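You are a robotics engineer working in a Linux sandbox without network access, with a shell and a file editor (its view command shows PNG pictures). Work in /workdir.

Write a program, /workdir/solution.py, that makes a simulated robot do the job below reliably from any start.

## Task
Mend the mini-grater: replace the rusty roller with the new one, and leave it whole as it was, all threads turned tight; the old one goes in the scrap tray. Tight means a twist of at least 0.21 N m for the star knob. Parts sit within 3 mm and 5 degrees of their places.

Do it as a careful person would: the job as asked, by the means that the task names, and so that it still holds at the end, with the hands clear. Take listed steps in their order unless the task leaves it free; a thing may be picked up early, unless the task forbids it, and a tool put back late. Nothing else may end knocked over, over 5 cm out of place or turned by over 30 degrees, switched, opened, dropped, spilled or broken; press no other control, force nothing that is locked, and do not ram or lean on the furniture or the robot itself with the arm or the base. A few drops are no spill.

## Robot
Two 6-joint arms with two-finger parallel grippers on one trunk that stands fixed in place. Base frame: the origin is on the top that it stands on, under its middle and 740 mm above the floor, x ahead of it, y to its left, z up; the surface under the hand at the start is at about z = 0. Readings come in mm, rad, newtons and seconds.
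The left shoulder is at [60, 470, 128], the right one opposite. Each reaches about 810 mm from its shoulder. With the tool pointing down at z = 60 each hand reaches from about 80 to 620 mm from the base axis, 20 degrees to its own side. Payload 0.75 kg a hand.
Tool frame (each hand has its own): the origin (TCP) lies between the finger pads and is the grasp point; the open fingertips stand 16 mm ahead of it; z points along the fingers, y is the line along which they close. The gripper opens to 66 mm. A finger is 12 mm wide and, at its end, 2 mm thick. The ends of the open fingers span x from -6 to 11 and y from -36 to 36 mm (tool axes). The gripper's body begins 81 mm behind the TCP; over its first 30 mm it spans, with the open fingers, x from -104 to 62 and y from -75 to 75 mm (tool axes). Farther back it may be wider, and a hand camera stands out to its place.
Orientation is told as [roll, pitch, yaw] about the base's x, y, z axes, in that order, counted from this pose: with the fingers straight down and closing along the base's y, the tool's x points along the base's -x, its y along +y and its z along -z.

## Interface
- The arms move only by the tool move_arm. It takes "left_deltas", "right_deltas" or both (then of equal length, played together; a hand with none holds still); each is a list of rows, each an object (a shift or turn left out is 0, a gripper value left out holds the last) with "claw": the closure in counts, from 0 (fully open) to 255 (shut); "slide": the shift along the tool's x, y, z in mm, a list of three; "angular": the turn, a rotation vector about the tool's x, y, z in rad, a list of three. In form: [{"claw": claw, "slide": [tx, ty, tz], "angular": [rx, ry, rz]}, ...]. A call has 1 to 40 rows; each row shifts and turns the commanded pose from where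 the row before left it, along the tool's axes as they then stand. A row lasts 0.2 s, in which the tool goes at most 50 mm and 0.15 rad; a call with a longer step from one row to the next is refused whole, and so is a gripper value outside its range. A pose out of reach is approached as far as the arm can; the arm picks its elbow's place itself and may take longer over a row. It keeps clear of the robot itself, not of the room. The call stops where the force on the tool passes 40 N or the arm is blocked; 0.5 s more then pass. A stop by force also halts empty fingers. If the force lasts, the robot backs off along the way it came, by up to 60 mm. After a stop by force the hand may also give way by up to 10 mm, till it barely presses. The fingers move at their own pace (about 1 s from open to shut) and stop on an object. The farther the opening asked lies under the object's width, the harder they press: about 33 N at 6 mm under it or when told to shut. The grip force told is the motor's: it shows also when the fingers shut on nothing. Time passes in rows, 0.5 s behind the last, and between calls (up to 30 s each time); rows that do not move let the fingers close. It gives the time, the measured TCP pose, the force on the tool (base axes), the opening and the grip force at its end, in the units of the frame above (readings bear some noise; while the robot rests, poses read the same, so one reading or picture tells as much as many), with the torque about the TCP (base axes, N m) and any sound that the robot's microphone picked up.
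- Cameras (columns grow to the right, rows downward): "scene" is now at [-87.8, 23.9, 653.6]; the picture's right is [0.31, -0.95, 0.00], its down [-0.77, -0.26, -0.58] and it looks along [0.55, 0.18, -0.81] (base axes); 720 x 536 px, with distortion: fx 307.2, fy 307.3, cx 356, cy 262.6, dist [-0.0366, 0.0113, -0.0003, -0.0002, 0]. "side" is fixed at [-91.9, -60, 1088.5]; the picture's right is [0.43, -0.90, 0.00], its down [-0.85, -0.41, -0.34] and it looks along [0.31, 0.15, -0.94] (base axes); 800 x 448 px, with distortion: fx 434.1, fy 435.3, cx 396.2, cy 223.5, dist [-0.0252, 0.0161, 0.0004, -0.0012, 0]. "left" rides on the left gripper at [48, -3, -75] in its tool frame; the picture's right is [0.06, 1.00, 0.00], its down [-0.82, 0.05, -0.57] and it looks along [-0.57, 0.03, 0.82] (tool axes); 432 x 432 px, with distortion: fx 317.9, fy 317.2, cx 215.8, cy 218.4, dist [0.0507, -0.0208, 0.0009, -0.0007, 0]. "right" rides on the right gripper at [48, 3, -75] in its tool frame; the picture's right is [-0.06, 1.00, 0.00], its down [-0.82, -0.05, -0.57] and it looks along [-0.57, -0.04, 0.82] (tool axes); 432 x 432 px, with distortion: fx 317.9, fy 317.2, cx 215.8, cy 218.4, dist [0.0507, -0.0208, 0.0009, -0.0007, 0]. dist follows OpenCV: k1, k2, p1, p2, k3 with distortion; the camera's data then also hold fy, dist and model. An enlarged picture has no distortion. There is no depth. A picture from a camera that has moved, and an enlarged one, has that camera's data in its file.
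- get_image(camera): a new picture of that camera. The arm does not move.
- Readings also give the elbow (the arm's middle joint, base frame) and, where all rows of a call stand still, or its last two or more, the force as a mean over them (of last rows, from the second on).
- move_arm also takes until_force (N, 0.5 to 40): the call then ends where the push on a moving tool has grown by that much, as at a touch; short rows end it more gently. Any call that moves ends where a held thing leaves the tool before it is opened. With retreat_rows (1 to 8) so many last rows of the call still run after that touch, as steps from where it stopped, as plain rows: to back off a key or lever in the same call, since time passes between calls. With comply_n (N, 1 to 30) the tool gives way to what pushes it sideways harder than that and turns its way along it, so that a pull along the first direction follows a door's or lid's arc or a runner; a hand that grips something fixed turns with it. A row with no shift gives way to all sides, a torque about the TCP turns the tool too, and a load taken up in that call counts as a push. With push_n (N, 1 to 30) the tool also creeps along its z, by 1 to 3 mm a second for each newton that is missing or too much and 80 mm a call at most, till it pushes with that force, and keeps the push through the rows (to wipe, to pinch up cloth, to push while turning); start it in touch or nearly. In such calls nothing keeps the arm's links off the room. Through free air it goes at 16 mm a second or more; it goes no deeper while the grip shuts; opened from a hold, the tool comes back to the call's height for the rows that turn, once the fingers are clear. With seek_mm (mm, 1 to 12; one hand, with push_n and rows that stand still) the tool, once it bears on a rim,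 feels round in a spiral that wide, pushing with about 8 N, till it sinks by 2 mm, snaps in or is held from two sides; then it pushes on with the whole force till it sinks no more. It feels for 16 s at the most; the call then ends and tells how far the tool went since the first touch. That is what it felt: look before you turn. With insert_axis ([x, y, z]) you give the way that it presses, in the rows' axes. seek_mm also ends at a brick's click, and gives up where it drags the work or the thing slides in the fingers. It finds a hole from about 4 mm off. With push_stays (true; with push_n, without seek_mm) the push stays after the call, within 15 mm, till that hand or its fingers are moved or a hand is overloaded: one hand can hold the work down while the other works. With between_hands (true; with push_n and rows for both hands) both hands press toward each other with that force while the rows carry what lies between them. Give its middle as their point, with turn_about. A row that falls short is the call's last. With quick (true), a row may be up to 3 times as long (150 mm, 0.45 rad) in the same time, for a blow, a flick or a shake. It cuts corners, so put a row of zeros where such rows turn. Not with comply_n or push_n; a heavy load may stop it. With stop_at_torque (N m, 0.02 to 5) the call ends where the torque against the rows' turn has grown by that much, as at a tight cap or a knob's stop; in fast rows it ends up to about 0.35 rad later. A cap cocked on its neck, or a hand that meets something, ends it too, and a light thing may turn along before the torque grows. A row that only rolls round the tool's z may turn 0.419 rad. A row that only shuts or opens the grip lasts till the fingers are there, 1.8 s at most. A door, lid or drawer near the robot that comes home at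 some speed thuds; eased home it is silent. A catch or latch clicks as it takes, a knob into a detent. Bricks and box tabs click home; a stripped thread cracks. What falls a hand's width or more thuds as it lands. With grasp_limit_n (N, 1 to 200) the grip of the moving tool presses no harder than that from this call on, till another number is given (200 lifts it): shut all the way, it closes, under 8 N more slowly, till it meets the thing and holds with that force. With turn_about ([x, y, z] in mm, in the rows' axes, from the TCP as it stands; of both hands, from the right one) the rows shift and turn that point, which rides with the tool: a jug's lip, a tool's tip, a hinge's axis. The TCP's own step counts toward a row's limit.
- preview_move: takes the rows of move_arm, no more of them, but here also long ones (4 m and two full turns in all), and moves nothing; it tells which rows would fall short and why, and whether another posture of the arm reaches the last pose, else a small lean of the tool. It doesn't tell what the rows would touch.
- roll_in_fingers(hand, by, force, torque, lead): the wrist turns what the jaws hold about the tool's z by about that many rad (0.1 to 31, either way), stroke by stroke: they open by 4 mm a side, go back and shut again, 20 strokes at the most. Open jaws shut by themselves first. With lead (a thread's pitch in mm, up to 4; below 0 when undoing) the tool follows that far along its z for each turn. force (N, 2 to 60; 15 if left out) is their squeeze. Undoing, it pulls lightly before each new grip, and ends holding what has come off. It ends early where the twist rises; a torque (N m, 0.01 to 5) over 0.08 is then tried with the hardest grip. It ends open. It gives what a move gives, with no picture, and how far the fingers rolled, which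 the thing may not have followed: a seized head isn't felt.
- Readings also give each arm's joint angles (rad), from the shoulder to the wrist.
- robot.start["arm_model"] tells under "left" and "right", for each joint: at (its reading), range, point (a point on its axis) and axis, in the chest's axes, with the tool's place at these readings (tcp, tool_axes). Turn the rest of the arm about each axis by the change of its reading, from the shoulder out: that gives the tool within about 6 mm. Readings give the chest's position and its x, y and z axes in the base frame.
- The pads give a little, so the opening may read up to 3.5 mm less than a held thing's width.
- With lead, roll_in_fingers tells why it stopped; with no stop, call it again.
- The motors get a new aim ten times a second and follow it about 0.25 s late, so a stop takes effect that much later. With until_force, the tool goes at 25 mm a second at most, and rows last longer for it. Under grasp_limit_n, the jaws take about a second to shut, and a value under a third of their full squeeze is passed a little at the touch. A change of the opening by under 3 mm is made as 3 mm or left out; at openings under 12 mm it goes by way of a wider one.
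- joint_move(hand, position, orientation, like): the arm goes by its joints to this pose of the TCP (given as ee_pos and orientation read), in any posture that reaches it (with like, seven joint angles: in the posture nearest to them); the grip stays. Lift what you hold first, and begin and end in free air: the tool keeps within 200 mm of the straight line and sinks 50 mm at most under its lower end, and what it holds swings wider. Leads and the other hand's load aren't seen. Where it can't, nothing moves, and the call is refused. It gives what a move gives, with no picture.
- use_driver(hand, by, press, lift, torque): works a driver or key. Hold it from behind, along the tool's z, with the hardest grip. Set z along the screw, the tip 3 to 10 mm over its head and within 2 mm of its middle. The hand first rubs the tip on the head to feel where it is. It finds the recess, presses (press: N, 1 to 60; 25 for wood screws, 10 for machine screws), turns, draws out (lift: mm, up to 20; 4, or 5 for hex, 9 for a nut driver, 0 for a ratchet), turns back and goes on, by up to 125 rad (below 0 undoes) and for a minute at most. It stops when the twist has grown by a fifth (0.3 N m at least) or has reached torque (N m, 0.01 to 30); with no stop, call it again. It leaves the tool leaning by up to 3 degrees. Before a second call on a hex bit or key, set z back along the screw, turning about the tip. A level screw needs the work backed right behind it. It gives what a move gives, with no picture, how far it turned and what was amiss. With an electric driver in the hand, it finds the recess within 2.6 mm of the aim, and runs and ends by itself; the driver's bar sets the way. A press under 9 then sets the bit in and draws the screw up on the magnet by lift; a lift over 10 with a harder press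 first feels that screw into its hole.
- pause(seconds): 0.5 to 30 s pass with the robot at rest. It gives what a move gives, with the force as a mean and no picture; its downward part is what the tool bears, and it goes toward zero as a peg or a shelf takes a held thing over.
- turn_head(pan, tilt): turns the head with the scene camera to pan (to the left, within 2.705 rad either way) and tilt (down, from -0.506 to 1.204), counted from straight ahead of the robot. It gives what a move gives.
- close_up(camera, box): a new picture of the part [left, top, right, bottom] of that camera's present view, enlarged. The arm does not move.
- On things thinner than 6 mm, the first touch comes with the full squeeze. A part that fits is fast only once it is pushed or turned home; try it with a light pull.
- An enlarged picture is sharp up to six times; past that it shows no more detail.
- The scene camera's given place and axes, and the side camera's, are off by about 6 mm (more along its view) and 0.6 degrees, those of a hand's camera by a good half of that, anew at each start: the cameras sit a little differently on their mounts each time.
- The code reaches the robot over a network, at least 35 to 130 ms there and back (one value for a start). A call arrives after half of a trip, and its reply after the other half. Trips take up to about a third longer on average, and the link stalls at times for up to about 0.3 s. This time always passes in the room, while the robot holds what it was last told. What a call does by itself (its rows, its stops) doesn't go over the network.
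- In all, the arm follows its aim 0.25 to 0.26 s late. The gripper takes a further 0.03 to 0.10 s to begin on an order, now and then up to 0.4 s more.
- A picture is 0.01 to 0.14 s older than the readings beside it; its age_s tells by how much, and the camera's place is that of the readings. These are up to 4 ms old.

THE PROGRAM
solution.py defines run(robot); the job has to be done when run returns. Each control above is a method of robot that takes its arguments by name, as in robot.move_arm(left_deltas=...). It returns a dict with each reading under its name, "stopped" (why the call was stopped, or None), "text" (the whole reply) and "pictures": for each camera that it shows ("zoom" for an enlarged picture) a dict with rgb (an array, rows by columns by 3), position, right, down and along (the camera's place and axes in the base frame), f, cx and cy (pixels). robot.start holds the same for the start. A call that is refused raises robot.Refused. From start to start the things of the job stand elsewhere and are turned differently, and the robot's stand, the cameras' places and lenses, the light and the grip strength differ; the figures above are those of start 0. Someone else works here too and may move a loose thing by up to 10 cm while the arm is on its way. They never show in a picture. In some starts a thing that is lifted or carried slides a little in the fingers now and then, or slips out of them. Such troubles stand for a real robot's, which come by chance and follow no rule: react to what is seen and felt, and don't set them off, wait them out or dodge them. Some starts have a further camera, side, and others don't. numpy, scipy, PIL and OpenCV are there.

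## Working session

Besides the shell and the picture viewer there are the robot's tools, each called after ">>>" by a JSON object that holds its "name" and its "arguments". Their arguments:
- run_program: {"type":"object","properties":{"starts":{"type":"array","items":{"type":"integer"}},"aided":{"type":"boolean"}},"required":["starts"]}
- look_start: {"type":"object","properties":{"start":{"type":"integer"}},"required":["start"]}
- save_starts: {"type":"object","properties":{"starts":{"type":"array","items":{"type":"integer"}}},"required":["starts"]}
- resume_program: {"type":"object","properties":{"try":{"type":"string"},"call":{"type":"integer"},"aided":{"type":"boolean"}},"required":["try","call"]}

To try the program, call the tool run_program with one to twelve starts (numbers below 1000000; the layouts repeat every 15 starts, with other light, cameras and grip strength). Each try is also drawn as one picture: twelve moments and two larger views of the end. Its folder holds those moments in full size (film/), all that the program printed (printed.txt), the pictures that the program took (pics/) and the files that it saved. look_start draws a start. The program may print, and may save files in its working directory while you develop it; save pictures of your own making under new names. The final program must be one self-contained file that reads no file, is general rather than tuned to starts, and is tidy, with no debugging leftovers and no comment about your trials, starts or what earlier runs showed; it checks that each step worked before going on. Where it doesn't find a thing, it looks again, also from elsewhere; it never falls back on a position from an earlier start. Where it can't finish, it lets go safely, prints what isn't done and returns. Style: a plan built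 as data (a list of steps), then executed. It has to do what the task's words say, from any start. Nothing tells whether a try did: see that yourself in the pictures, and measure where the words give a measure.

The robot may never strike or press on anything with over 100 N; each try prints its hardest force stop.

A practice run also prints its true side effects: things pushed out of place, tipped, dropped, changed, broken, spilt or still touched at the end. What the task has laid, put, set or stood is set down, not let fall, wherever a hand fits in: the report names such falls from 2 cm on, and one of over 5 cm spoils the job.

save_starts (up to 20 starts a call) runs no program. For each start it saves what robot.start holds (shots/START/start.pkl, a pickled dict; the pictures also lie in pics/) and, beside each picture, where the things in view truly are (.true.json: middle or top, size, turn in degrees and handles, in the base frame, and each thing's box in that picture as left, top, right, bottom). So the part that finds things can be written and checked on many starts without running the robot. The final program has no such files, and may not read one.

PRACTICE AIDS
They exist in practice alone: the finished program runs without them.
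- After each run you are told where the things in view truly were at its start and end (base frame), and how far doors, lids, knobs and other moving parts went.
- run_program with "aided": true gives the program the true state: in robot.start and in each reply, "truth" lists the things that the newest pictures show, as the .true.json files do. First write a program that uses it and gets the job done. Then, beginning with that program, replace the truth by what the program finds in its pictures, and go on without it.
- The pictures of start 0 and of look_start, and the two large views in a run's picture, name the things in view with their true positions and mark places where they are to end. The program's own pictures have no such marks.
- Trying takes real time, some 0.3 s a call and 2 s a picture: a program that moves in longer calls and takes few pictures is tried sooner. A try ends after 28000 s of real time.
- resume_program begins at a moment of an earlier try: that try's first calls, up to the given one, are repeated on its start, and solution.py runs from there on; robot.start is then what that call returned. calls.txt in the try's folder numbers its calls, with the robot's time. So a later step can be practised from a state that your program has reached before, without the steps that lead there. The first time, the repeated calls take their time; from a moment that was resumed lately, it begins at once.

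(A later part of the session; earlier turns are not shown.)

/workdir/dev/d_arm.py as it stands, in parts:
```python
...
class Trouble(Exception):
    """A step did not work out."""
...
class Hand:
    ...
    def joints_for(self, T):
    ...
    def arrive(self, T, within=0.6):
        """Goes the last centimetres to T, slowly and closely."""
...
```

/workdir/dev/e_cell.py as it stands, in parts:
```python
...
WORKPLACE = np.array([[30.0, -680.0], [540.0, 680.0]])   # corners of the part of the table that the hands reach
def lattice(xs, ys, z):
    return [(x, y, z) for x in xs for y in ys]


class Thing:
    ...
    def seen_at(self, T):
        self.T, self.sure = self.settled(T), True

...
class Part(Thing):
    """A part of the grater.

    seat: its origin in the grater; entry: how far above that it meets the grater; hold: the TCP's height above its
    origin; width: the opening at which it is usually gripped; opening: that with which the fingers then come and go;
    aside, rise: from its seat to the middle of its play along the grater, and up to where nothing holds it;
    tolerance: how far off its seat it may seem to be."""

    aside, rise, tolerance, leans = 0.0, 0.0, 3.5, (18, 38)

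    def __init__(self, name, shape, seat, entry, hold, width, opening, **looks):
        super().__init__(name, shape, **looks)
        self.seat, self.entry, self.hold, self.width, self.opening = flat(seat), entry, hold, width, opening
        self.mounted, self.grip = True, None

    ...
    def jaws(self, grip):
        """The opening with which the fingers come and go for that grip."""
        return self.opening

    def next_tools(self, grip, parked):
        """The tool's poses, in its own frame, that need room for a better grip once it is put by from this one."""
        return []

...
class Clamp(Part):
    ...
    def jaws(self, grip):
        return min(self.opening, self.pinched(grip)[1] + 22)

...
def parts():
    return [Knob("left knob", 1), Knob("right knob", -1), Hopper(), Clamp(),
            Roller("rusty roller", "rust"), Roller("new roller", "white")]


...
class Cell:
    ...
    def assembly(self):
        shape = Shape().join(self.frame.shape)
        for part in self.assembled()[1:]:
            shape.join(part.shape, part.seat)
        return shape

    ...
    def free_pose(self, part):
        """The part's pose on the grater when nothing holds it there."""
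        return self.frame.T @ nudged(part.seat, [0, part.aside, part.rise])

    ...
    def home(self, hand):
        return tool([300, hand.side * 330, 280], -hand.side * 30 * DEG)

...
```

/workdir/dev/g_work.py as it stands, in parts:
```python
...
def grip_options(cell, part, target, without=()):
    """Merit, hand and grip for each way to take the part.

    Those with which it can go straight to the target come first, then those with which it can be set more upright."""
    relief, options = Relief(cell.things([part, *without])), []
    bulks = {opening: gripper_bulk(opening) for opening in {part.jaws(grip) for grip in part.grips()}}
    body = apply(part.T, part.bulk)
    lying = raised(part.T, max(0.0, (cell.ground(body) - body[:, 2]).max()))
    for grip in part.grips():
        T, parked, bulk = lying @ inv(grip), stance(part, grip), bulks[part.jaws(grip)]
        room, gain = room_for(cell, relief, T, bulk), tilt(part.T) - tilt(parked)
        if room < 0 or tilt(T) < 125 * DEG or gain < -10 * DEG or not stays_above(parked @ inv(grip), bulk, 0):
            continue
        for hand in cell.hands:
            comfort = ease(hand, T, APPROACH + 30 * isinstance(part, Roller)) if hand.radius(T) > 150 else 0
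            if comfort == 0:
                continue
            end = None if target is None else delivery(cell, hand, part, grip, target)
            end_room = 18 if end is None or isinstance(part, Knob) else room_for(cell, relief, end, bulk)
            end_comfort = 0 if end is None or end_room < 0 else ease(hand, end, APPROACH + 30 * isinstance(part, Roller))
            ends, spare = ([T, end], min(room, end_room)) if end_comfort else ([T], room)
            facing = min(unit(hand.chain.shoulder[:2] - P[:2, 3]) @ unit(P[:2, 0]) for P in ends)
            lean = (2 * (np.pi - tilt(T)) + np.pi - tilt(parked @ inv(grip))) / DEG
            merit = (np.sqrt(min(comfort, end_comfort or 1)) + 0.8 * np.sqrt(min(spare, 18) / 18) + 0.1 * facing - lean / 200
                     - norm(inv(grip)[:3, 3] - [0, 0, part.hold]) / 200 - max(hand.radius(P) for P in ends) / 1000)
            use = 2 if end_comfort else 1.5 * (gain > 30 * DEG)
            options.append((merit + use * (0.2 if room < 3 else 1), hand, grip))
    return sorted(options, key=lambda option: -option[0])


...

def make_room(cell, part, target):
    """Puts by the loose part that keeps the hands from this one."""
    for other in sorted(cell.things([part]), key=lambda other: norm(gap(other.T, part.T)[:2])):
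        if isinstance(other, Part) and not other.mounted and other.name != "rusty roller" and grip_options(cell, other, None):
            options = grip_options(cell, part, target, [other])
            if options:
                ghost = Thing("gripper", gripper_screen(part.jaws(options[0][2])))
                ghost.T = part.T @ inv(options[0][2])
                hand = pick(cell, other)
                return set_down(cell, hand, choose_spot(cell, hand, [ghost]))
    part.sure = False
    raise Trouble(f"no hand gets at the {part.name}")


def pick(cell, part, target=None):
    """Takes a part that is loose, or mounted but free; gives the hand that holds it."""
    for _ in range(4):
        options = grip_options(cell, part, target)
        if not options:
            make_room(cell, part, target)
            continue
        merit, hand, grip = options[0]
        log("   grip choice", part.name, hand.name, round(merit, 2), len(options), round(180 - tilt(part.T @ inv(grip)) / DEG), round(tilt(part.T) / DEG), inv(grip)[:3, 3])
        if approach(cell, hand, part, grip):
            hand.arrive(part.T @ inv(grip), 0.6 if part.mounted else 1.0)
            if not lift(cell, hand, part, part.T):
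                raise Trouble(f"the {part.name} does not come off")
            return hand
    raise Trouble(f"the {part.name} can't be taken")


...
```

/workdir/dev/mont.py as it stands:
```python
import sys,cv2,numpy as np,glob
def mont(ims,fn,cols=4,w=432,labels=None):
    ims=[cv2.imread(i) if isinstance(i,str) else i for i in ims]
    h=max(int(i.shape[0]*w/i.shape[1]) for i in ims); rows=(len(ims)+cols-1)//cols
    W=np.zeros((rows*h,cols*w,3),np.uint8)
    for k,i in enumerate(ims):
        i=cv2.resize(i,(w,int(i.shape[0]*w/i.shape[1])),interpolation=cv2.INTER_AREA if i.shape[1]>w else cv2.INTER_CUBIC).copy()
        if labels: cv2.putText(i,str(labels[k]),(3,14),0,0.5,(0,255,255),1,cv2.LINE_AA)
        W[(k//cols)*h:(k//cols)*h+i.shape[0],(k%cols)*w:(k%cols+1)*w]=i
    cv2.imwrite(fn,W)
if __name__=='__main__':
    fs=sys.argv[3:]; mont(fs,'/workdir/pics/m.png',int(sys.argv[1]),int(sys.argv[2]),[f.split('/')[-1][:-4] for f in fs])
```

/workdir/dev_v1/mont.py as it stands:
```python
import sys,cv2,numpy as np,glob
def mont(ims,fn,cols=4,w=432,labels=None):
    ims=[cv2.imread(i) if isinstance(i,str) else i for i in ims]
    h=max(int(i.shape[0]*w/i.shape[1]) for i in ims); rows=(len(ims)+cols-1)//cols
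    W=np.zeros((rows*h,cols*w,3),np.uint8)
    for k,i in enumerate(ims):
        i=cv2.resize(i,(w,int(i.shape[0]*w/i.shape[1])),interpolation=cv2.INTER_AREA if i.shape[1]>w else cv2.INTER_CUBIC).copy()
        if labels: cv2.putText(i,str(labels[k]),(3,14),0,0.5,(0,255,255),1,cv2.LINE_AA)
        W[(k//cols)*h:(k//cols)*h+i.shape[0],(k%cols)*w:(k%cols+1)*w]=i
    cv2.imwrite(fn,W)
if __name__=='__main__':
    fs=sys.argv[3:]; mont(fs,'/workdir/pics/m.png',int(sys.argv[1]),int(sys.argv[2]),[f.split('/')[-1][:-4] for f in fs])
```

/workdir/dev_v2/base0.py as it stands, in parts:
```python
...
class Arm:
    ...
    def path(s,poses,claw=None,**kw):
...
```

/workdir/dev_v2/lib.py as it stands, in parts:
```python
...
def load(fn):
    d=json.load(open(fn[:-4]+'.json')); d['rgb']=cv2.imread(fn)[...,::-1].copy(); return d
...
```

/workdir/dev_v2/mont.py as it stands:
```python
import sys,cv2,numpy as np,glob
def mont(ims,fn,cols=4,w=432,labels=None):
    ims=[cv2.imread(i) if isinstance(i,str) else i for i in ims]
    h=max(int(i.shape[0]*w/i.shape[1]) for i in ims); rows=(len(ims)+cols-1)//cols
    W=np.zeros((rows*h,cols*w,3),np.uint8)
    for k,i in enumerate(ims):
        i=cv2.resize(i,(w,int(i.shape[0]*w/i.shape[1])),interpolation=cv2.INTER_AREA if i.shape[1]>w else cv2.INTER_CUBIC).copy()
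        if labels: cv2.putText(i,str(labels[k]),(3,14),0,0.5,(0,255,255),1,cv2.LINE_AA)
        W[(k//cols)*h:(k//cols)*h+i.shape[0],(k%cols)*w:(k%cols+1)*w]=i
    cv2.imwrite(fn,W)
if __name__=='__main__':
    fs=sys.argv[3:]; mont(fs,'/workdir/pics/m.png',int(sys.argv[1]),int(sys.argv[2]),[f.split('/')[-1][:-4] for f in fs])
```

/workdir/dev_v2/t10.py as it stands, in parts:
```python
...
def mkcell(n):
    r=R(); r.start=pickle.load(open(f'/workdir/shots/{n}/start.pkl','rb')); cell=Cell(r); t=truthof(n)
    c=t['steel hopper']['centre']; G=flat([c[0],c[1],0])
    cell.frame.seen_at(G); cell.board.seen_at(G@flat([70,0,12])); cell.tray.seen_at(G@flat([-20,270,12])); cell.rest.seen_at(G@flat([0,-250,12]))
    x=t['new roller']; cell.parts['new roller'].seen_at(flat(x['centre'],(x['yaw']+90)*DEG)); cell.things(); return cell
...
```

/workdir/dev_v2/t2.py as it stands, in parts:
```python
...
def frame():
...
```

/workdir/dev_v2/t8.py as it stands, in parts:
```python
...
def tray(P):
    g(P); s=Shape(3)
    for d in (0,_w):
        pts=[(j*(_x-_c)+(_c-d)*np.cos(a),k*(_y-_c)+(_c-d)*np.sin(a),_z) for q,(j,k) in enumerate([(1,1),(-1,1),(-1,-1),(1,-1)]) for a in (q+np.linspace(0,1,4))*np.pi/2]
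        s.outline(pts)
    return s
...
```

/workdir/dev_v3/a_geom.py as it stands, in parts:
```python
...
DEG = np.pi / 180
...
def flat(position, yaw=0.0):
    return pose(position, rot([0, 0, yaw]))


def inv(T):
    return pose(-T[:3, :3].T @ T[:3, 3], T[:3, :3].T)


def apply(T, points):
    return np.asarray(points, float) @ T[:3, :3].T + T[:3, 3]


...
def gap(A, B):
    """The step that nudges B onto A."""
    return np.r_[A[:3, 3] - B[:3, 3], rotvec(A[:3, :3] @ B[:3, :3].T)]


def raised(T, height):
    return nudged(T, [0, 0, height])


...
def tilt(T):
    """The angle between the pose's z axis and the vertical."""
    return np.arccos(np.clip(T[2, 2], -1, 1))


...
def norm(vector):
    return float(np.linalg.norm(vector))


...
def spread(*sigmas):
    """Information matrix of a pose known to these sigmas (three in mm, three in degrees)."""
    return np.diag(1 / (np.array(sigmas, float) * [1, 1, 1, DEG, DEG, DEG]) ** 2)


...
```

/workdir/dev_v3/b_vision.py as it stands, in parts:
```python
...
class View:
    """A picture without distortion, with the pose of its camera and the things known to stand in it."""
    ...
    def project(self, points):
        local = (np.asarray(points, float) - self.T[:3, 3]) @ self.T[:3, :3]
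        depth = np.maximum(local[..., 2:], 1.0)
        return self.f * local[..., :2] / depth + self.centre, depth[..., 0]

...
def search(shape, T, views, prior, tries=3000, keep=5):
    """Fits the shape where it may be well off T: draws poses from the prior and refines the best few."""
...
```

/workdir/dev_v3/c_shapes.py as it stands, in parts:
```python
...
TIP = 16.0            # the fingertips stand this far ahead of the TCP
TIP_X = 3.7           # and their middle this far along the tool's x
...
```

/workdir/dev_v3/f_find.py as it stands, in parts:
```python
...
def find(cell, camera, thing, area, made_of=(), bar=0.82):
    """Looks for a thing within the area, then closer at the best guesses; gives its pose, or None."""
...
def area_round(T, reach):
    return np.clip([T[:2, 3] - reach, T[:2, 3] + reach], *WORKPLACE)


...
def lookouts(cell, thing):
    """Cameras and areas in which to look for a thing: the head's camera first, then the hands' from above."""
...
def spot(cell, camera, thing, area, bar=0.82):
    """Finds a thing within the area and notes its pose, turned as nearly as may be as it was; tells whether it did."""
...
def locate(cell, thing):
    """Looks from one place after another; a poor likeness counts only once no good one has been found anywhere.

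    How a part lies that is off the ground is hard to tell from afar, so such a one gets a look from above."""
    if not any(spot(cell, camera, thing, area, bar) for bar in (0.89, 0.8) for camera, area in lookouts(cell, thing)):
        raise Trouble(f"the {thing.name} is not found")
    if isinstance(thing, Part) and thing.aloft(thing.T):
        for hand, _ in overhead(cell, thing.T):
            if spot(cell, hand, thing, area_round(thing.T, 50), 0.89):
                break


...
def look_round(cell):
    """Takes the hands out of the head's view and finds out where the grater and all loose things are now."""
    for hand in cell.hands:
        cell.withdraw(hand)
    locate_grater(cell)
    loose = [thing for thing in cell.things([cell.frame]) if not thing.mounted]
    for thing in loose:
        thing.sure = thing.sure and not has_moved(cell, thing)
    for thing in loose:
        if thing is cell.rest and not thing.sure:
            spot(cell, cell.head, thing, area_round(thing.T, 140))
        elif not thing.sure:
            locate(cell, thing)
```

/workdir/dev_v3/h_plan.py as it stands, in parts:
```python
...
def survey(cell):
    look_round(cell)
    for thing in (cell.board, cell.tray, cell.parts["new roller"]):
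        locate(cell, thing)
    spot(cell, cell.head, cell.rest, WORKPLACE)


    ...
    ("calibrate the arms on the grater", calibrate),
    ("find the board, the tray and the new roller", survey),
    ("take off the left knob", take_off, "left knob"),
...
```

View /workdir/runs/045_start229/film.png

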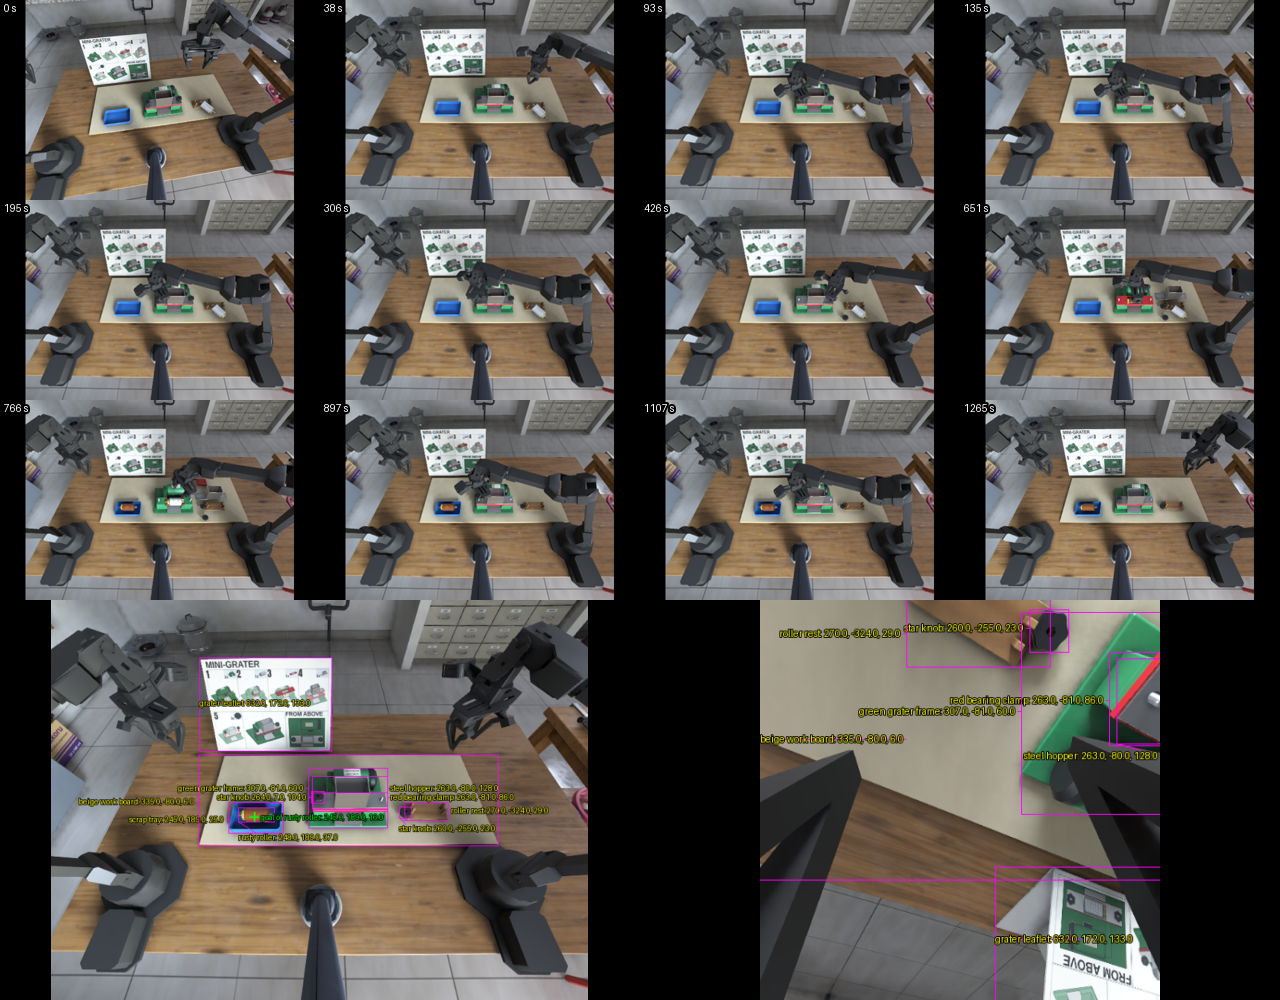

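```bash
cd /workdir; d=runs/045_start229/pics; python3 dev/mont.py 4 380 $d/{668,676,679,683,684,685,686,688,690,699,704,742}_zoom.png; python3 - <<'E'
import json
for k in (676,679,688,690,699,704,713,716,726,728,737,742):
    d=json.load(open(f'/workdir/runs/045_start229/pics/{k}_zoom.json')); print(k,{a:d[a] for a in ('position','along','right')})
E
head -c 600 runs/045_start229/calls.txt
```

```text
676 {'position': [216.2, -266.5, 140.3], 'along': [0.5887, 0.0873, -0.8036], 'right': [-0.2206, 0.9737, -0.0558]}
679 {'position': [214.3, -265.9, 133.9], 'along': [0.5907, 0.0895, -0.8019], 'right': [-0.218, 0.9746, -0.0517]}
688 {'position': [214.3, -266.6, 141.4], 'along': [0.5891, 0.0847, -0.8036], 'right': [-0.2217, 0.9732, -0.0601]}
690 {'position': [213.7, -265.8, 134.0], 'along': [0.5901, 0.0897, -0.8023], 'right': [-0.2209, 0.9738, -0.0537]}
699 {'position': [214.6, -267.9, 142.0], 'along': [0.5913, 0.0956, -0.8008], 'right': [-0.2295, 0.9719, -0.0534]}
704 {'position': [214.2, -264.7, 133.7], 'along': [0.5926, 0.0943, -0.8], 'right': [-0.22, 0.9743, -0.048]}
713 {'position': [213.7, -267.8, 143.4], 'along': [0.5878, 0.0877, -0.8043], 'right': [-0.2237, 0.9729, -0.0575]}
716 {'position': [213.1, -266.4, 134.1], 'along': [0.5906, 0.0936, -0.8015], 'right': [-0.2217, 0.9739, -0.0497]}
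726 {'position': [213.5, -265.8, 141.6], 'along': [0.5863, 0.0864, -0.8055], 'right': [-0.2201, 0.9739, -0.0558]}
728 {'position': [213.4, -265.4, 134.0], 'along': [0.592, 0.0914, -0.8007], 'right': [-0.2189, 0.9745, -0.0506]}
737 {'position': [214.3, -266.3, 141.7], 'along': [0.5895, 0.0902, -0.8027], 'right': [-0.2252, 0.9726, -0.0563]}
742 {'position': [213.5, -265.0, 133.8], 'along': [0.5917, 0.0935, -0.8007], 'right': [-0.2196, 0.9744, -0.0485]}
1 2.0 s move_arm
2 4.0 s move_arm
3 5.3 s turn_head
4 5.5 s close_up
5 5.7 s close_up
6 13.5 s close_up
7 16.9 s move_arm
8 18.5 s move_arm
9 18.6 s close_up
10 20.5 s move_arm
11 20.6 s close_up
12 22.6 s move_arm
13 22.7 s close_up
14 25.6 s move_arm
15 25.7 s close_up
16 29.9 s move_arm
17 30.0 s close_up
18 32.3 s move_arm
19 32.4 s close_up
20 35.7 s move_arm
21 37.5 s move_arm
22 39.2 s move_arm
23 39.3 s close_up
24 41.1 s move_arm
25 41.3 s close_up
26 43.1 s move_arm
27 43.2 s close_up
28 45.9 s move_arm
29 46.0 s close_up
30 50.5 s move_arm
31 50.6 s close_up
32 53.0 s move_arm
33 53
```

View /workdir/pics/m.png

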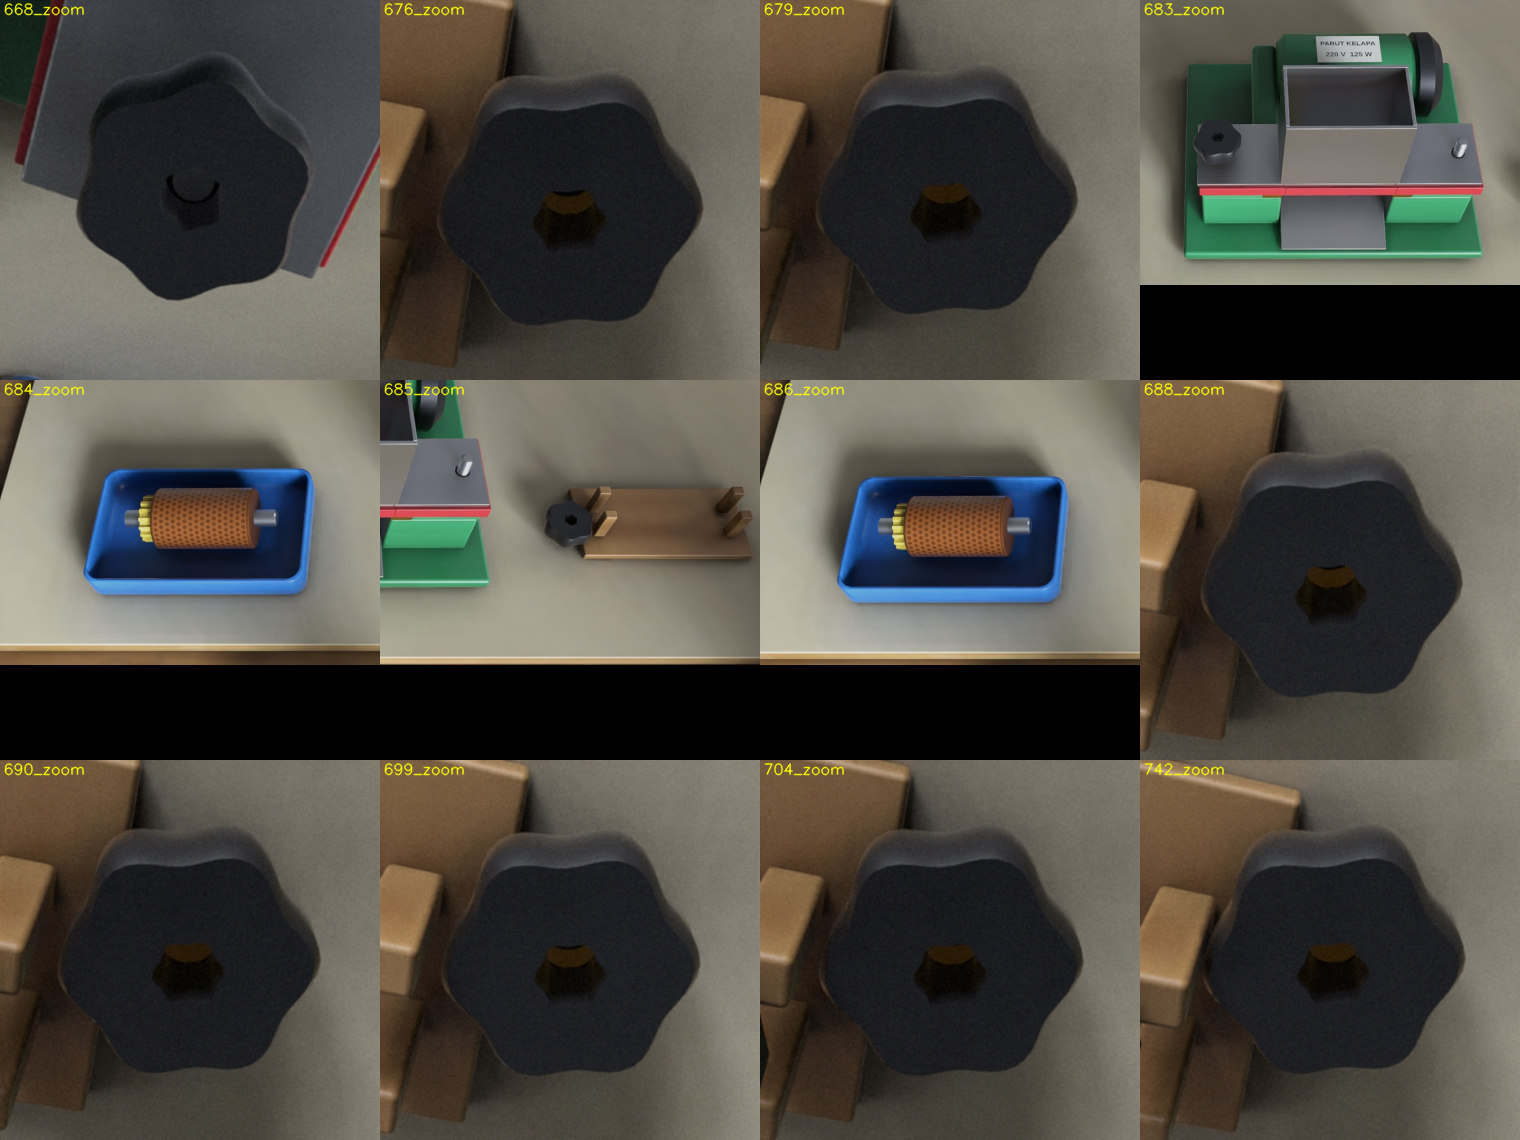

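```bash
cd /workdir; d=runs/045_start229/pics; sed -n 30,62p runs/045_start229/calls.txt | tr '\n' ';'; ls $d | grep png | head -60 | tr '\n' ' '; python3 dev/mont.py 4 400 $(ls $d/*.png | sed -n 19,38p); cat dev/t17.py
```

```text
30 50.5 s move_arm;31 50.6 s close_up;32 53.0 s move_arm;33 53.1 s close_up;34 57.5 s move_arm;35 57.6 s close_up;36 58.8 s close_up;37 64.6 s close_up;38 65.7 s close_up;39 66.9 s close_up;40 67.7 s close_up;41 72.9 s close_up;42 74.4 s close_up;43 76.5 s close_up;44 77.3 s close_up;45 81.3 s move_arm;46 82.6 s move_arm;47 82.7 s close_up;48 84.5 s move_arm;49 85.3 s move_arm;50 86.3 s move_arm;51 87.2 s move_arm;52 88.0 s move_arm;53 90.0 s move_arm;54 93.0 s move_arm;55 95.9 s move_arm;56 98.8 s move_arm;57 101.6 s move_arm;58 104.6 s move_arm;59 107.6 s move_arm;60 110.6 s move_arm;61 113.4 s move_arm;62 114.2 s move_arm;000_left.png 000_right.png 000_scene.png 000_side.png 005_zoom.png 006_zoom.png 007_zoom.png 011_zoom.png 014_zoom.png 016_zoom.png 019_zoom.png 021_zoom.png 024_zoom.png 029_zoom.png 031_zoom.png 034_zoom.png 036_zoom.png 039_zoom.png 041_zoom.png 044_zoom.png 045_zoom.png 046_zoom.png 048_zoom.png 049_zoom.png 050_zoom.png 051_zoom.png 053_zoom.png 054_zoom.png 055_zoom.png 059_zoom.png 181_zoom.png 188_zoom.png 196_zoom.png 200_zoom.png 302_zoom.png 306_zoom.png 314_zoom.png 320_zoom.png 328_zoom.png 332_zoom.png 340_zoom.png 345_zoom.png 356_zoom.png 360_zoom.png 367_zoom.png 372_zoom.png 385_zoom.png 391_zoom.png 393_zoom.png 395_zoom.png 403_zoom.png 409_zoom.png 411_zoom.png 417_zoom.png 422_zoom.png 423_zoom.png 425_zoom.png 426_zoom.png 429_zoom.png 435_zoom.png # the real finder on stored head pictures of the survey (wide view stands in for the close ones)
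import sys; sys.path.insert(0,'/workdir/dev')
from ck import *
import time,re
src=open('/workdir/dev/dbg.py').read(); exec(src[src.index('def upgrade'):],lib.__dict__)
for run in sys.argv[1:]:
    txt=open('/workdir/runs/%s/printed.txt'%run).read()
    t,v0=re.search(r't ([\d.]+) v (\d+) calibrate',txt).groups(); v1=int(re.search(r'v (\d+) find the board',txt).group(1))
    cell=ck(t); lib.upgrade(cell)
    for h in cell.hands: h.q=h.joints_for(cell.home(h))
    wide=loadv('/workdir/runs/%s/v%03d.pkl'%(run,int(v0)+2)); tr=wide.d['truth']; tr=tr['things'] if isinstance(tr,dict) else tr
    def view(around=None):
        wide.T=wide.told@cell.head.mount; wide.screens=[]; return wide
    cell.head.view=view
    for thing in (cell.board,cell.tray,cell.parts['new roller'],cell.rest):
        t0=time.time(); ok=spot(cell,cell.head,thing,WORKPLACE,0.6)
        print(run,thing.name,len(thing.bulk),'%.0fs'%(time.time()-t0),ok and (thing.T[:3,3],round(heading(thing.T,1)/DEG),round(tilt(thing.T)/DEG)),[(x['centre'],x['yaw']) for x in tr if thing.name in x['name'] and 'centre' in x],flush=True)
    if run==sys.argv[1]:
        for p in cell.parts.values(): print(p.name,len(guesses(cell,p,wide,area_round(cell.frame.T,140))))
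```

View /workdir/pics/m.png

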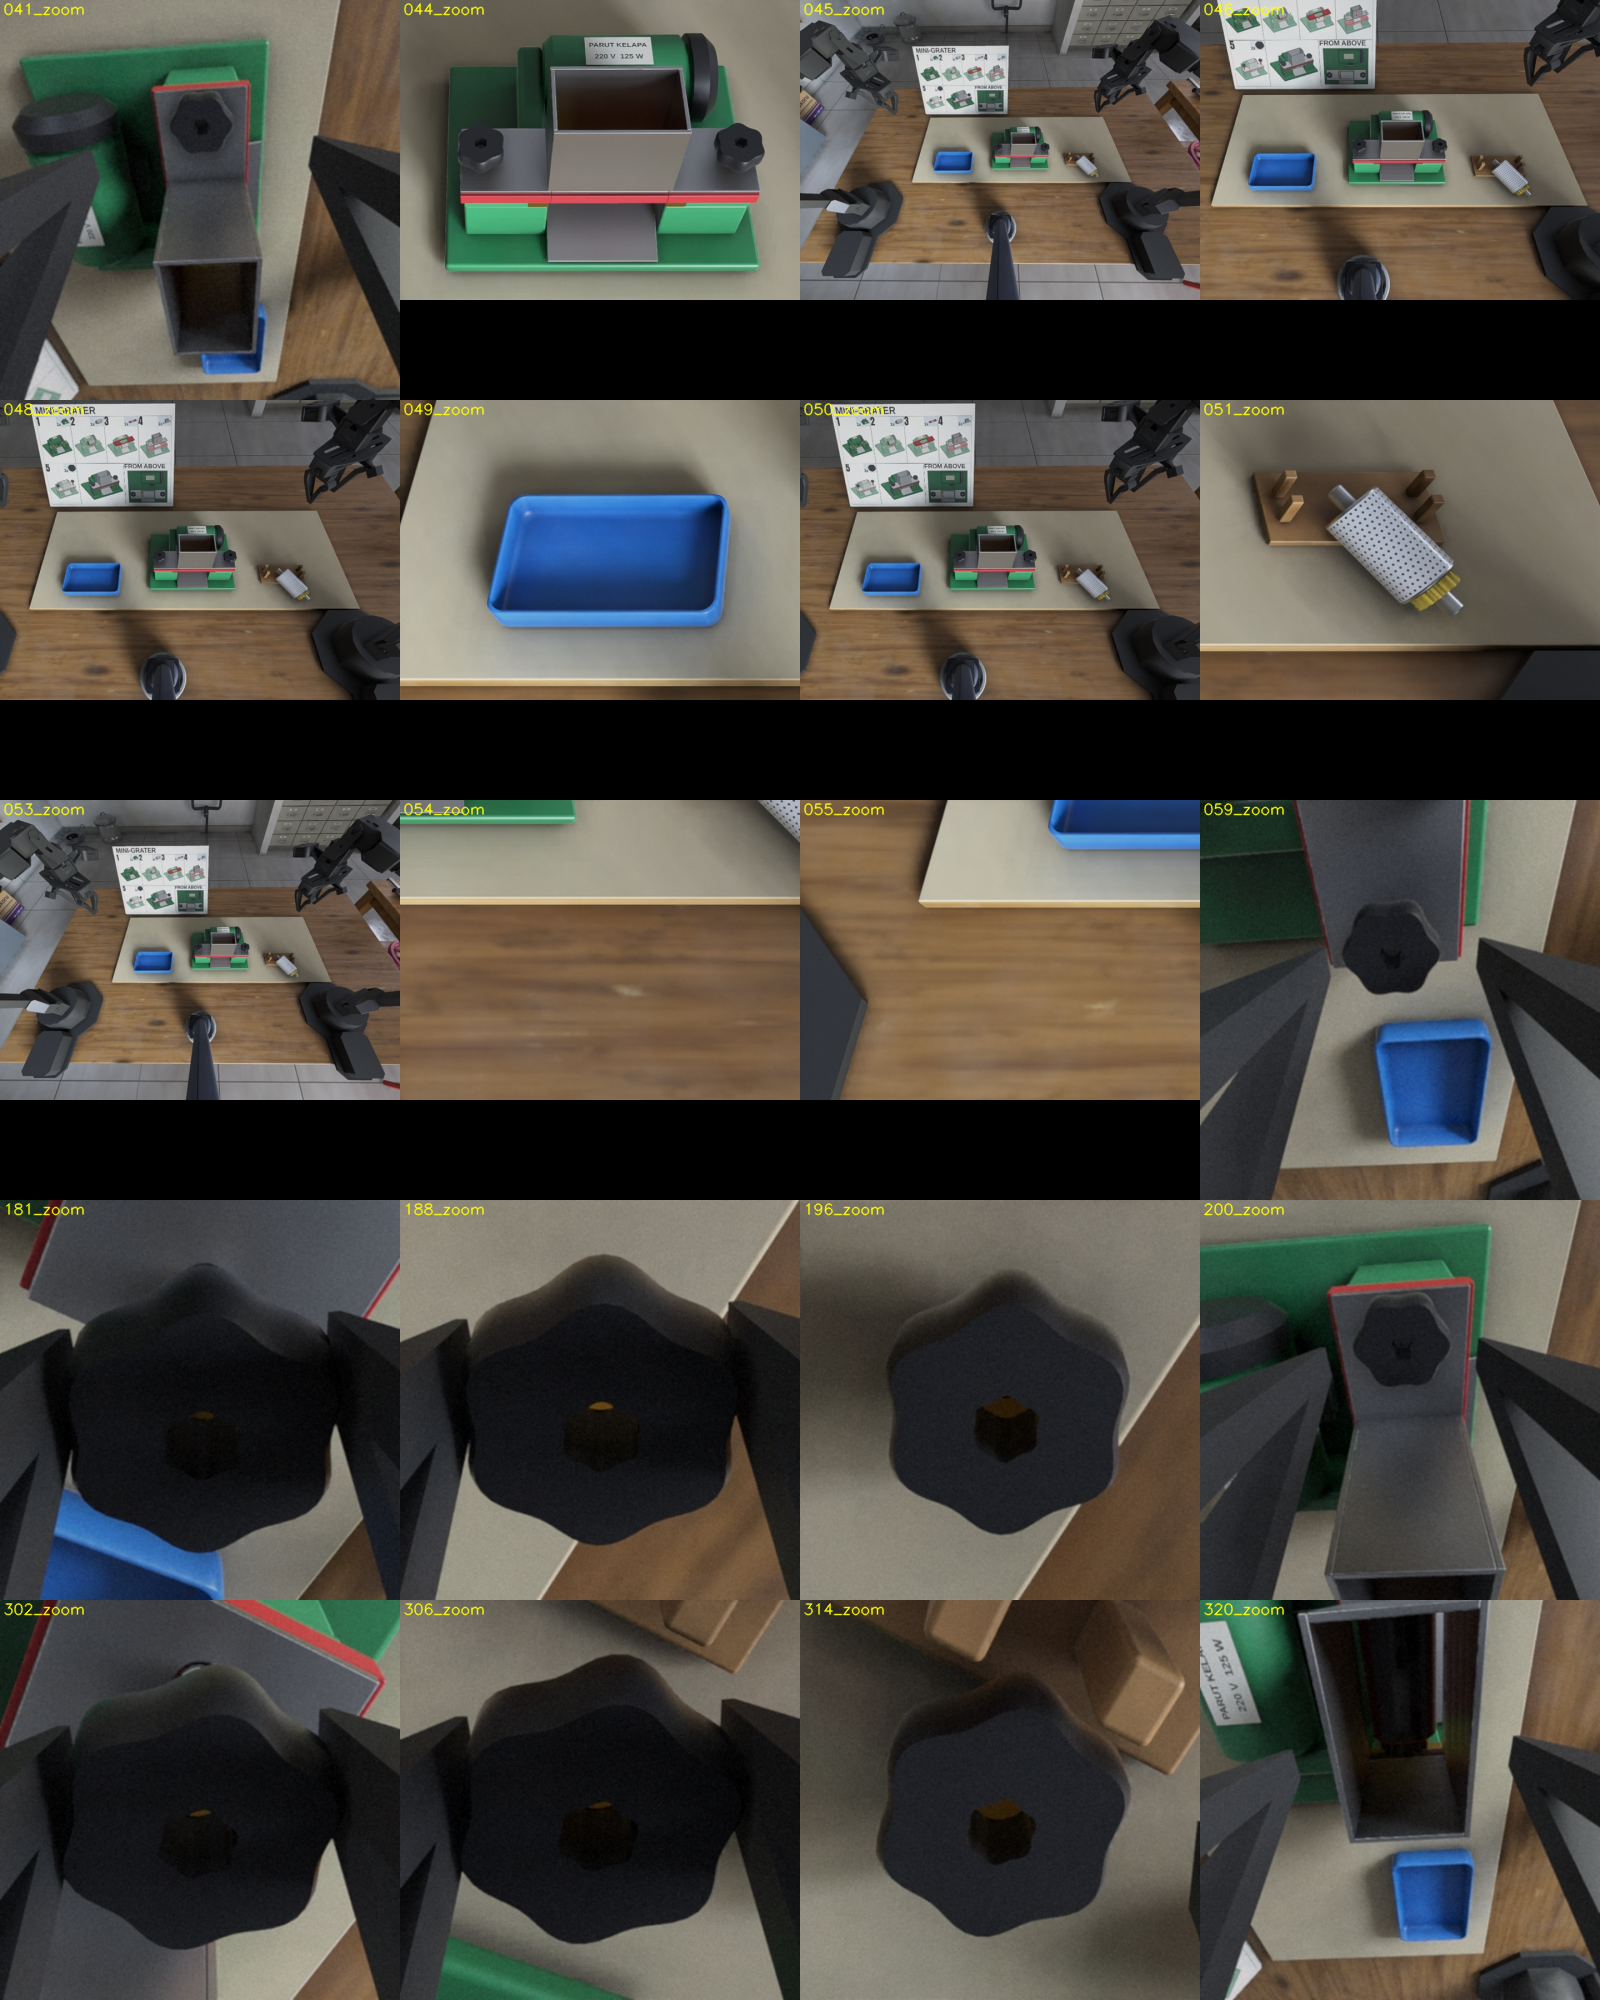

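```bash
cd /workdir; grep -h "find roller rest" runs/039*/printed.txt runs/043*/printed.txt | cut -c1-150; grep -n "def likeness" -A32 dev/b_vision.py; cat > dev/t23.py <<'E'
# the rest finder on stored survey pictures of final-build tries
import sys; sys.path.insert(0,'/workdir/dev')
from t10 import *
import lib
lib.log=lambda *a:None
for run in sys.argv[1:]:
    n=int(run.split('start')[1])%15; cell=mkcell(n); true=cell.rest.T; G=cell.frame.T; cell.rest.T=None; cell.rest.sure=False
    for h in cell.hands: h.q=h.joints_for(cell.home(h))
    pics=[]
    for f in sorted(glob.glob(f'/workdir/runs/{run}/pics/0[3-9]*_zoom.png')):
        d=load(f)
        if d['rgb'].shape[1]>500: pics.append(d)
    pics=pics[:12]
    v=View(pics[0]); v.T=v.told; v.screens=[]
    fit=search(cell.assembly(),G,[v],spread(10,10,10,.7,.7,1.2)); corr=G@inv(fit.T)
    views=[View(p) for p in pics]
    for v in views: v.T=corr@v.told
    fs=[round(v.f) for v in views]
    def use(v):
        def view(around=None):
            inside=[w for w in views if around is not None and np.ptp(around,axis=0)[:2].max()<200 and np.all((w.project(around)[0]>0)&(w.project(around)[0]<w.size))]
            w=max(inside,key=lambda w:w.f) if inside else v; w.screens=[]; return w
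        cell.head.view=view
    p=cell.parts['new roller']; use(views[3]); p.T=None; spot(cell,cell.head,p,area_round(true,140))
    corners=apply(cell.board.T,cell.board.bulk)[:,:2]; out=[]
    for v,area in ((views[1],WORKPLACE),(views[3],np.clip([corners.min(0),corners.max(0)],*WORKPLACE))):
        use(v); msg=[]; lib.log=lambda *a:msg.append(a)
        T=find(cell,cell.head,cell.rest,area,bar=0.5); out.append((None if T is None else gap(T,true)[:2].round(),msg[-1][2][:3],msg[-1][3][:2]))
    print(run,n,round(fit.score,2),*out,flush=True)
E
cd runs; time OMP_NUM_THREADS=1 timeout 560 python3 ../dev/t23.py 045_start2{29,30,24,25,26,27,28,31,32,33,34,35}
```

```text
   find roller rest [1.06 1.06 0.58 0.56 0.56] [  1.19   0.84 305.     0.1 ] [  1.19   0.84 305.     0.09]
   find roller rest [0.86 0.84 0.84 0.5  0.47] [  1.14   0.88 269.     0.09] [  1.13   0.88 269.     0.1 ]
   find roller rest [0.99 0.98 0.97 0.57 0.54] [  1.16   0.81 284.     0.13] [  1.16   0.81 284.     0.12]
   find roller rest [0.92 0.91 0.9  0.9  0.89] [  1.19   0.87 280.     0.12] [  1.19   0.87 280.     0.07]
   find roller rest [1.03 0.69 0.46 0.45 0.42] [  1.2    0.84 306.     0.1 ]
   find roller rest [0.85 0.77 0.62 0.61 0.52] [  1.08   0.88 284.     0.1 ] [  0.6    0.38 317.     0.09]
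   find roller rest [1.06 1.05 0.66 0.55 0.53] [  1.14   0.84 305.     0.41] [  1.13   0.84 305.     0.36]
   find roller rest [0.93 0.93 0.93 0.55 0.54] [  1.17   0.84 276.     0.04] [  1.17   0.84 276.     0.06]
   find roller rest [0.93 0.93 0.69 0.56 0.45] [  1.09   0.83 276.     0.08] [  1.08   0.82 276.     0.07]
   find roller rest [0.98 0.59 0.56 0.48 0.35] [  1.12   0.84 303.     0.03]
   find roller rest [0.78 0.64 0.49 0.48 0.32] [  1.09   0.88 277.     0.06] [  0.42   0.28 305.     0.09]
   find roller rest [0.92 0.91 0.6  0.59 0.47] [  1.12   0.81 240.     0.2 ] [  1.12   0.81 241.     0.19]
   find roller rest [0.87 0.69 0.63 0.54 0.46] [  1.1    0.84 263.     0.19] [  0.46   0.2  229.     0.18]
   find roller rest [0.87 0.6  0.45 0.41 0.38] [  1.13   0.85 266.     0.15]
174:    def likeness(self, colour, points):
175-        """How well the picture shows that colour at these points, from 0 to 1."""
176-        pixels = self.project(points)[0]
177-        cells = np.clip(np.round(pixels).astype(int), 0, self.size - 1)
178-        usual, scatter = COLOURS[colour]
179-        off = (self.colours[cells[..., 1], cells[..., 0]] - usual) / scatter
180-        return np.exp(-0.5 * np.sum(off ** 2, -1)) * self.inside(pixels)
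181-
182-    def visible(self, shape, T):
183-        """The edge samples of the shape at T that this view shows, in the shape's frame."""
184-        eye = apply(inv(T), self.T[:3, 3])
185-        points, tangents, tags = shape.edges_from(eye)
186-        pixels, depth = self.project(apply(T, points))
187-        keep = np.flatnonzero(self.inside(pixels) & (depth > 15))
188-        keep = keep[np.linalg.norm(np.cross(unit(eye - points[keep]), tangents[keep]), axis=1) > 0.25]
189-        keep = keep[~shape.hides(points[keep], eye)]
190-        for screen, S in self.screens:
191-            keep = keep[~screen.hides(apply(inv(S) @ T, points[keep]), apply(inv(S), self.T[:3, 3]))]
192-        return points[keep], tangents[keep], [tags[k] for k in keep]
193-
194-    def share(self, shape, T):
195-        """How much of what the shape at T turns to the camera is in the picture and not hidden by other things."""
196-        eye = apply(inv(T), self.T[:3, 3])
197-        return len(self.visible(shape, T)[0]) / max(1, np.sum(~shape.hides(shape.edges_from(eye)[0], eye)))
198-
199-    def across(self, points, tangents):
200-        """Pixels of edge points, the edges' normals in the picture, and pixels per mm of shift along those."""
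201-        pixels, depth = self.project(points)
202-        run = unit(self.project(points + 0.1 * tangents)[0] - pixels)
203-        normals = np.column_stack([-run[:, 1], run[:, 0]])
204-        slant = -np.sum(normals * (pixels - self.centre), 1) / self.f
205-        return pixels, normals, np.column_stack([normals, slant]) @ self.T[:3, :3].T * (self.f / depth)[:, None]
206-
045_start229 4 0.82 (None, array([0.53, 0.5 , 0.5 ]), array([0.53, 0.34])) (array([ 3., -2.]), array([0.88, 0.86, 0.48]), array([1.01, 0.84]))
045_start230 5 0.86 (array([ 3., -3.]), array([0.95, 0.69, 0.68]), array([1.12, 0.84])) (array([ 3., -3.]), array([1.  , 1.  , 0.55]), array([1.12, 0.84]))
045_start224 14 0.87 (array([ 3., -2.]), array([0.89, 0.62, 0.61]), array([1.05, 0.81])) (array([ 3., -2.]), array([0.97, 0.96, 0.96]), array([1.05, 0.81]))
045_start225 0 0.85 (array([ 3., -1.]), array([0.89, 0.88, 0.68]), array([1.17, 0.84])) (array([ 3., -1.]), array([0.98, 0.98, 0.98]), array([1.17, 0.83]))
045_start226 1 0.85 (array([ 2., -1.]), array([0.94, 0.92, 0.59]), array([1.11, 0.84])) (array([ 2., -1.]), array([1.07, 1.06, 1.06]), array([1.11, 0.84]))
045_start227 2 0.85 (array([ 1., -0.]), array([0.72, 0.57, 0.45]), array([1.02, 0.87])) (array([ 1., -0.]), array([0.85, 0.85, 0.84]), array([1.02, 0.87]))
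045_start228 3 0.84 (array([ 2., -2.]), array([0.86, 0.66, 0.65]), array([1.13, 0.84])) (array([ 2., -2.]), array([0.92, 0.92, 0.91]), array([1.13, 0.84]))
045_start231 6 0.83 (array([ 2., -2.]), array([1.05, 0.66, 0.54]), array([1.19, 0.86])) (array([ 2., -2.]), array([1.09, 1.08, 1.07]), array([1.19, 0.86]))
045_start232 7 0.85 (array([ 2., -2.]), array([1.06, 0.69, 0.62]), array([1.12, 0.81])) (array([ 2., -2.]), array([1.05, 1.05, 1.04]), array([1.1, 0.8]))
045_start233 8 0.84 (array([ 1., -0.]), array([0.93, 0.92, 0.61]), array([1.15, 0.89])) (array([ 1., -0.]), array([0.98, 0.98, 0.97]), array([1.16, 0.89]))
045_start234 9 0.86 (array([ 2., -2.]), array([0.99, 0.98, 0.98]), array([1.2 , 0.85])) (array([ 2., -2.]), array([1.03, 1.03, 1.02]), array([1.2 , 0.85]))
045_start235 10 0.87 (array([ 1., -1.]), array([1.01, 1.01, 1.01]), array([1.18, 0.85])) (array([ 2., -1.]), array([1.1 , 1.09, 1.09]), array([1.16, 0.84]))
real	2m47.383s
user	2m43.324s
sys	0m0.763s
```

```bash
cd /workdir; rm -rf dev_v4; mkdir dev_v4; cp dev/[a-h]_*.py dev/z_run.py dev_v4/
python3 - <<'E'
def sub(fn,a,b):
    s=open(fn).read(); assert s.count(a)==1,(fn,a,s.count(a)); open(fn,'w').write(s.replace(a,b))
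e='dev/e_cell.py'; f='dev/f_find.py'; g='dev/g_work.py'; h='dev/h_plan.py'
sub(f,'''    How a part lies that is off the ground is hard to tell from afar, so such a one gets a look from above."""
    if not any(spot(cell, camera, thing, area, bar) for bar in (0.89, 0.8) for camera, area in lookouts(cell, thing)):
        raise Trouble(f"the {thing.name} is not found")
''','''    How a part lies that is off the ground is hard to tell from afar, so such a one gets a look from above.
    The roller rest is only something to keep clear of, so the job can go on without it."""
    found = any(spot(cell, camera, thing, area, bar) for bar in (0.89, 0.8) for camera, area in lookouts(cell, thing))
    if not found and thing is not cell.rest:
        raise Trouble(f"the {thing.name} is not found")
''')
sub(f,'''        if thing is cell.rest and not thing.sure:
            spot(cell, cell.head, thing, area_round(thing.T, 140))
        elif not thing.sure:
''','''        if not thing.sure:
''')
sub(h,'''    for thing in (cell.board, cell.tray, cell.parts["new roller"]):
        locate(cell, thing)
    spot(cell, cell.head, cell.rest, WORKPLACE)
''','''    for thing in (cell.board, cell.tray, cell.parts["new roller"], cell.rest):
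        locate(cell, thing)
''')
sub(h,'find the board, the tray and the new roller','find the board, the tray, the new roller and its rest')
sub(e,'''    tolerance: how far off its seat it may seem to be."""''','''    tolerance: how far off its seat it may seem to be; snags: places that the fingertips were kept from on their way to it."""''')
sub(e,'self.mounted, self.grip = True, None','self.mounted, self.grip, self.snags = True, None, []')
sub(e,'''    def next_tools(self, grip, parked):
        """The tool's poses''','''    def fingertips(self, grip):
        """Where the open fingertips stand for that grip."""
        return apply(self.T @ inv(grip), lattice((TIP_X,), (-self.jaws(grip) / 2, self.jaws(grip) / 2), TIP))

    def next_tools(self, grip, parked):
        """The tool's poses''')
sub(g,'''            continue
        for hand in cell.hands:
            comfort''','''            continue
        snagged = sum(np.exp(-(norm(tip - snag) / 25) ** 2) for tip in part.fingertips(grip) for snag in part.snags)
        for hand in cell.hands:
            comfort''')
sub(g,'''(0.2 if room < 3 else 1), hand, grip))''','''(0.2 if room < 3 else 1) - 1.6 * snagged, hand, grip))''')
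sub(g,'''def make_room(cell, part, target):''','''def reach_for(hand, part, grip):
    """Brings the open fingers round the part; where they are kept from it, the next try goes another way."""
    try:
        hand.arrive(part.T @ inv(grip), 0.6 if part.mounted else 1.0)
    except Trouble:
        part.snags.extend(part.fingertips(grip))
        raise


def make_room(cell, part, target):''')
sub(g,'''            hand.arrive(part.T @ inv(grip), 0.6 if part.mounted else 1.0)
            if not lift''','''            reach_for(hand, part, grip)
            if not lift''')
E
cat > dev/t24.py <<'E'
import sys; sys.path.insert(0,'/workdir/dev')
from t10 import *
for known in (False,True):
    cell=mkcell(4); cell.parts['rusty roller'].mounted=False; cell.parts['rusty roller'].seen_at(raised(cell.tray.T,25)); cell.parts['new roller'].mounted=True
    cell.rest.T=flat([270,-324,12],-2*DEG) if known else None
    p=cell.parts['right knob']; p.mounted=False; p.seen_at(flat([260,-255,12],16*DEG))
    for k in range(3):
        m,h,g=grip_options(cell,p,cell.free_pose(p))[0]; print(known,k,round(m,2),round(180-tilt(inv(g))/DEG),p.fingertips(g).round().tolist()); p.snags.extend(p.fingertips(g))
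p=cell.parts['clamp']; p.mounted=False; p.seen_at(flat([465,-208,12])); cell.parts['hopper'].mounted=False; cell.parts['hopper'].T=None
for k in range(3):
    m,h,g=grip_options(cell,p,cell.free_pose(p))[0]; print(k,round(m,2),round(180-tilt(inv(g))/DEG),p.fingertips(g).round().tolist()); p.snags.extend(p.fingertips(g))
E
OMP_NUM_THREADS=1 python3 dev/t24.py
```

```text
False 0 3.18 0 [[263.0, -278.0, 17.0], [250.0, -234.0, 17.0]]
False 1 1.7 0 [[237.0, -258.0, 17.0], [281.0, -245.0, 17.0]]
False 2 -1.11 0 [[246.0, -273.0, 17.0], [268.0, -233.0, 17.0]]
True 0 2.91 0 [[237.0, -258.0, 17.0], [281.0, -245.0, 17.0]]
True 1 -0.24 0 [[237.0, -252.0, 17.0], [283.0, -251.0, 17.0]]
True 2 -2.54 48 [[273.0, -274.0, 25.0], [250.0, -234.0, 25.0]]
0 3.14 0 [[498.0, -212.0, 12.0], [432.0, -212.0, 12.0]]
1 0.06 0 [[432.0, -204.0, 12.0], [498.0, -204.0, 12.0]]
2 -1.61 0 [[452.0, -226.0, 12.0], [426.0, -226.0, 12.0]]
```

>>> {"name": "save_starts", "arguments": {"starts": [229]}}

```text
shots/229: start.pkl, pics/000_scene.true.json, pics/000_right.true.json, pics/000_left.true.json, pics/000_side.true.json
```

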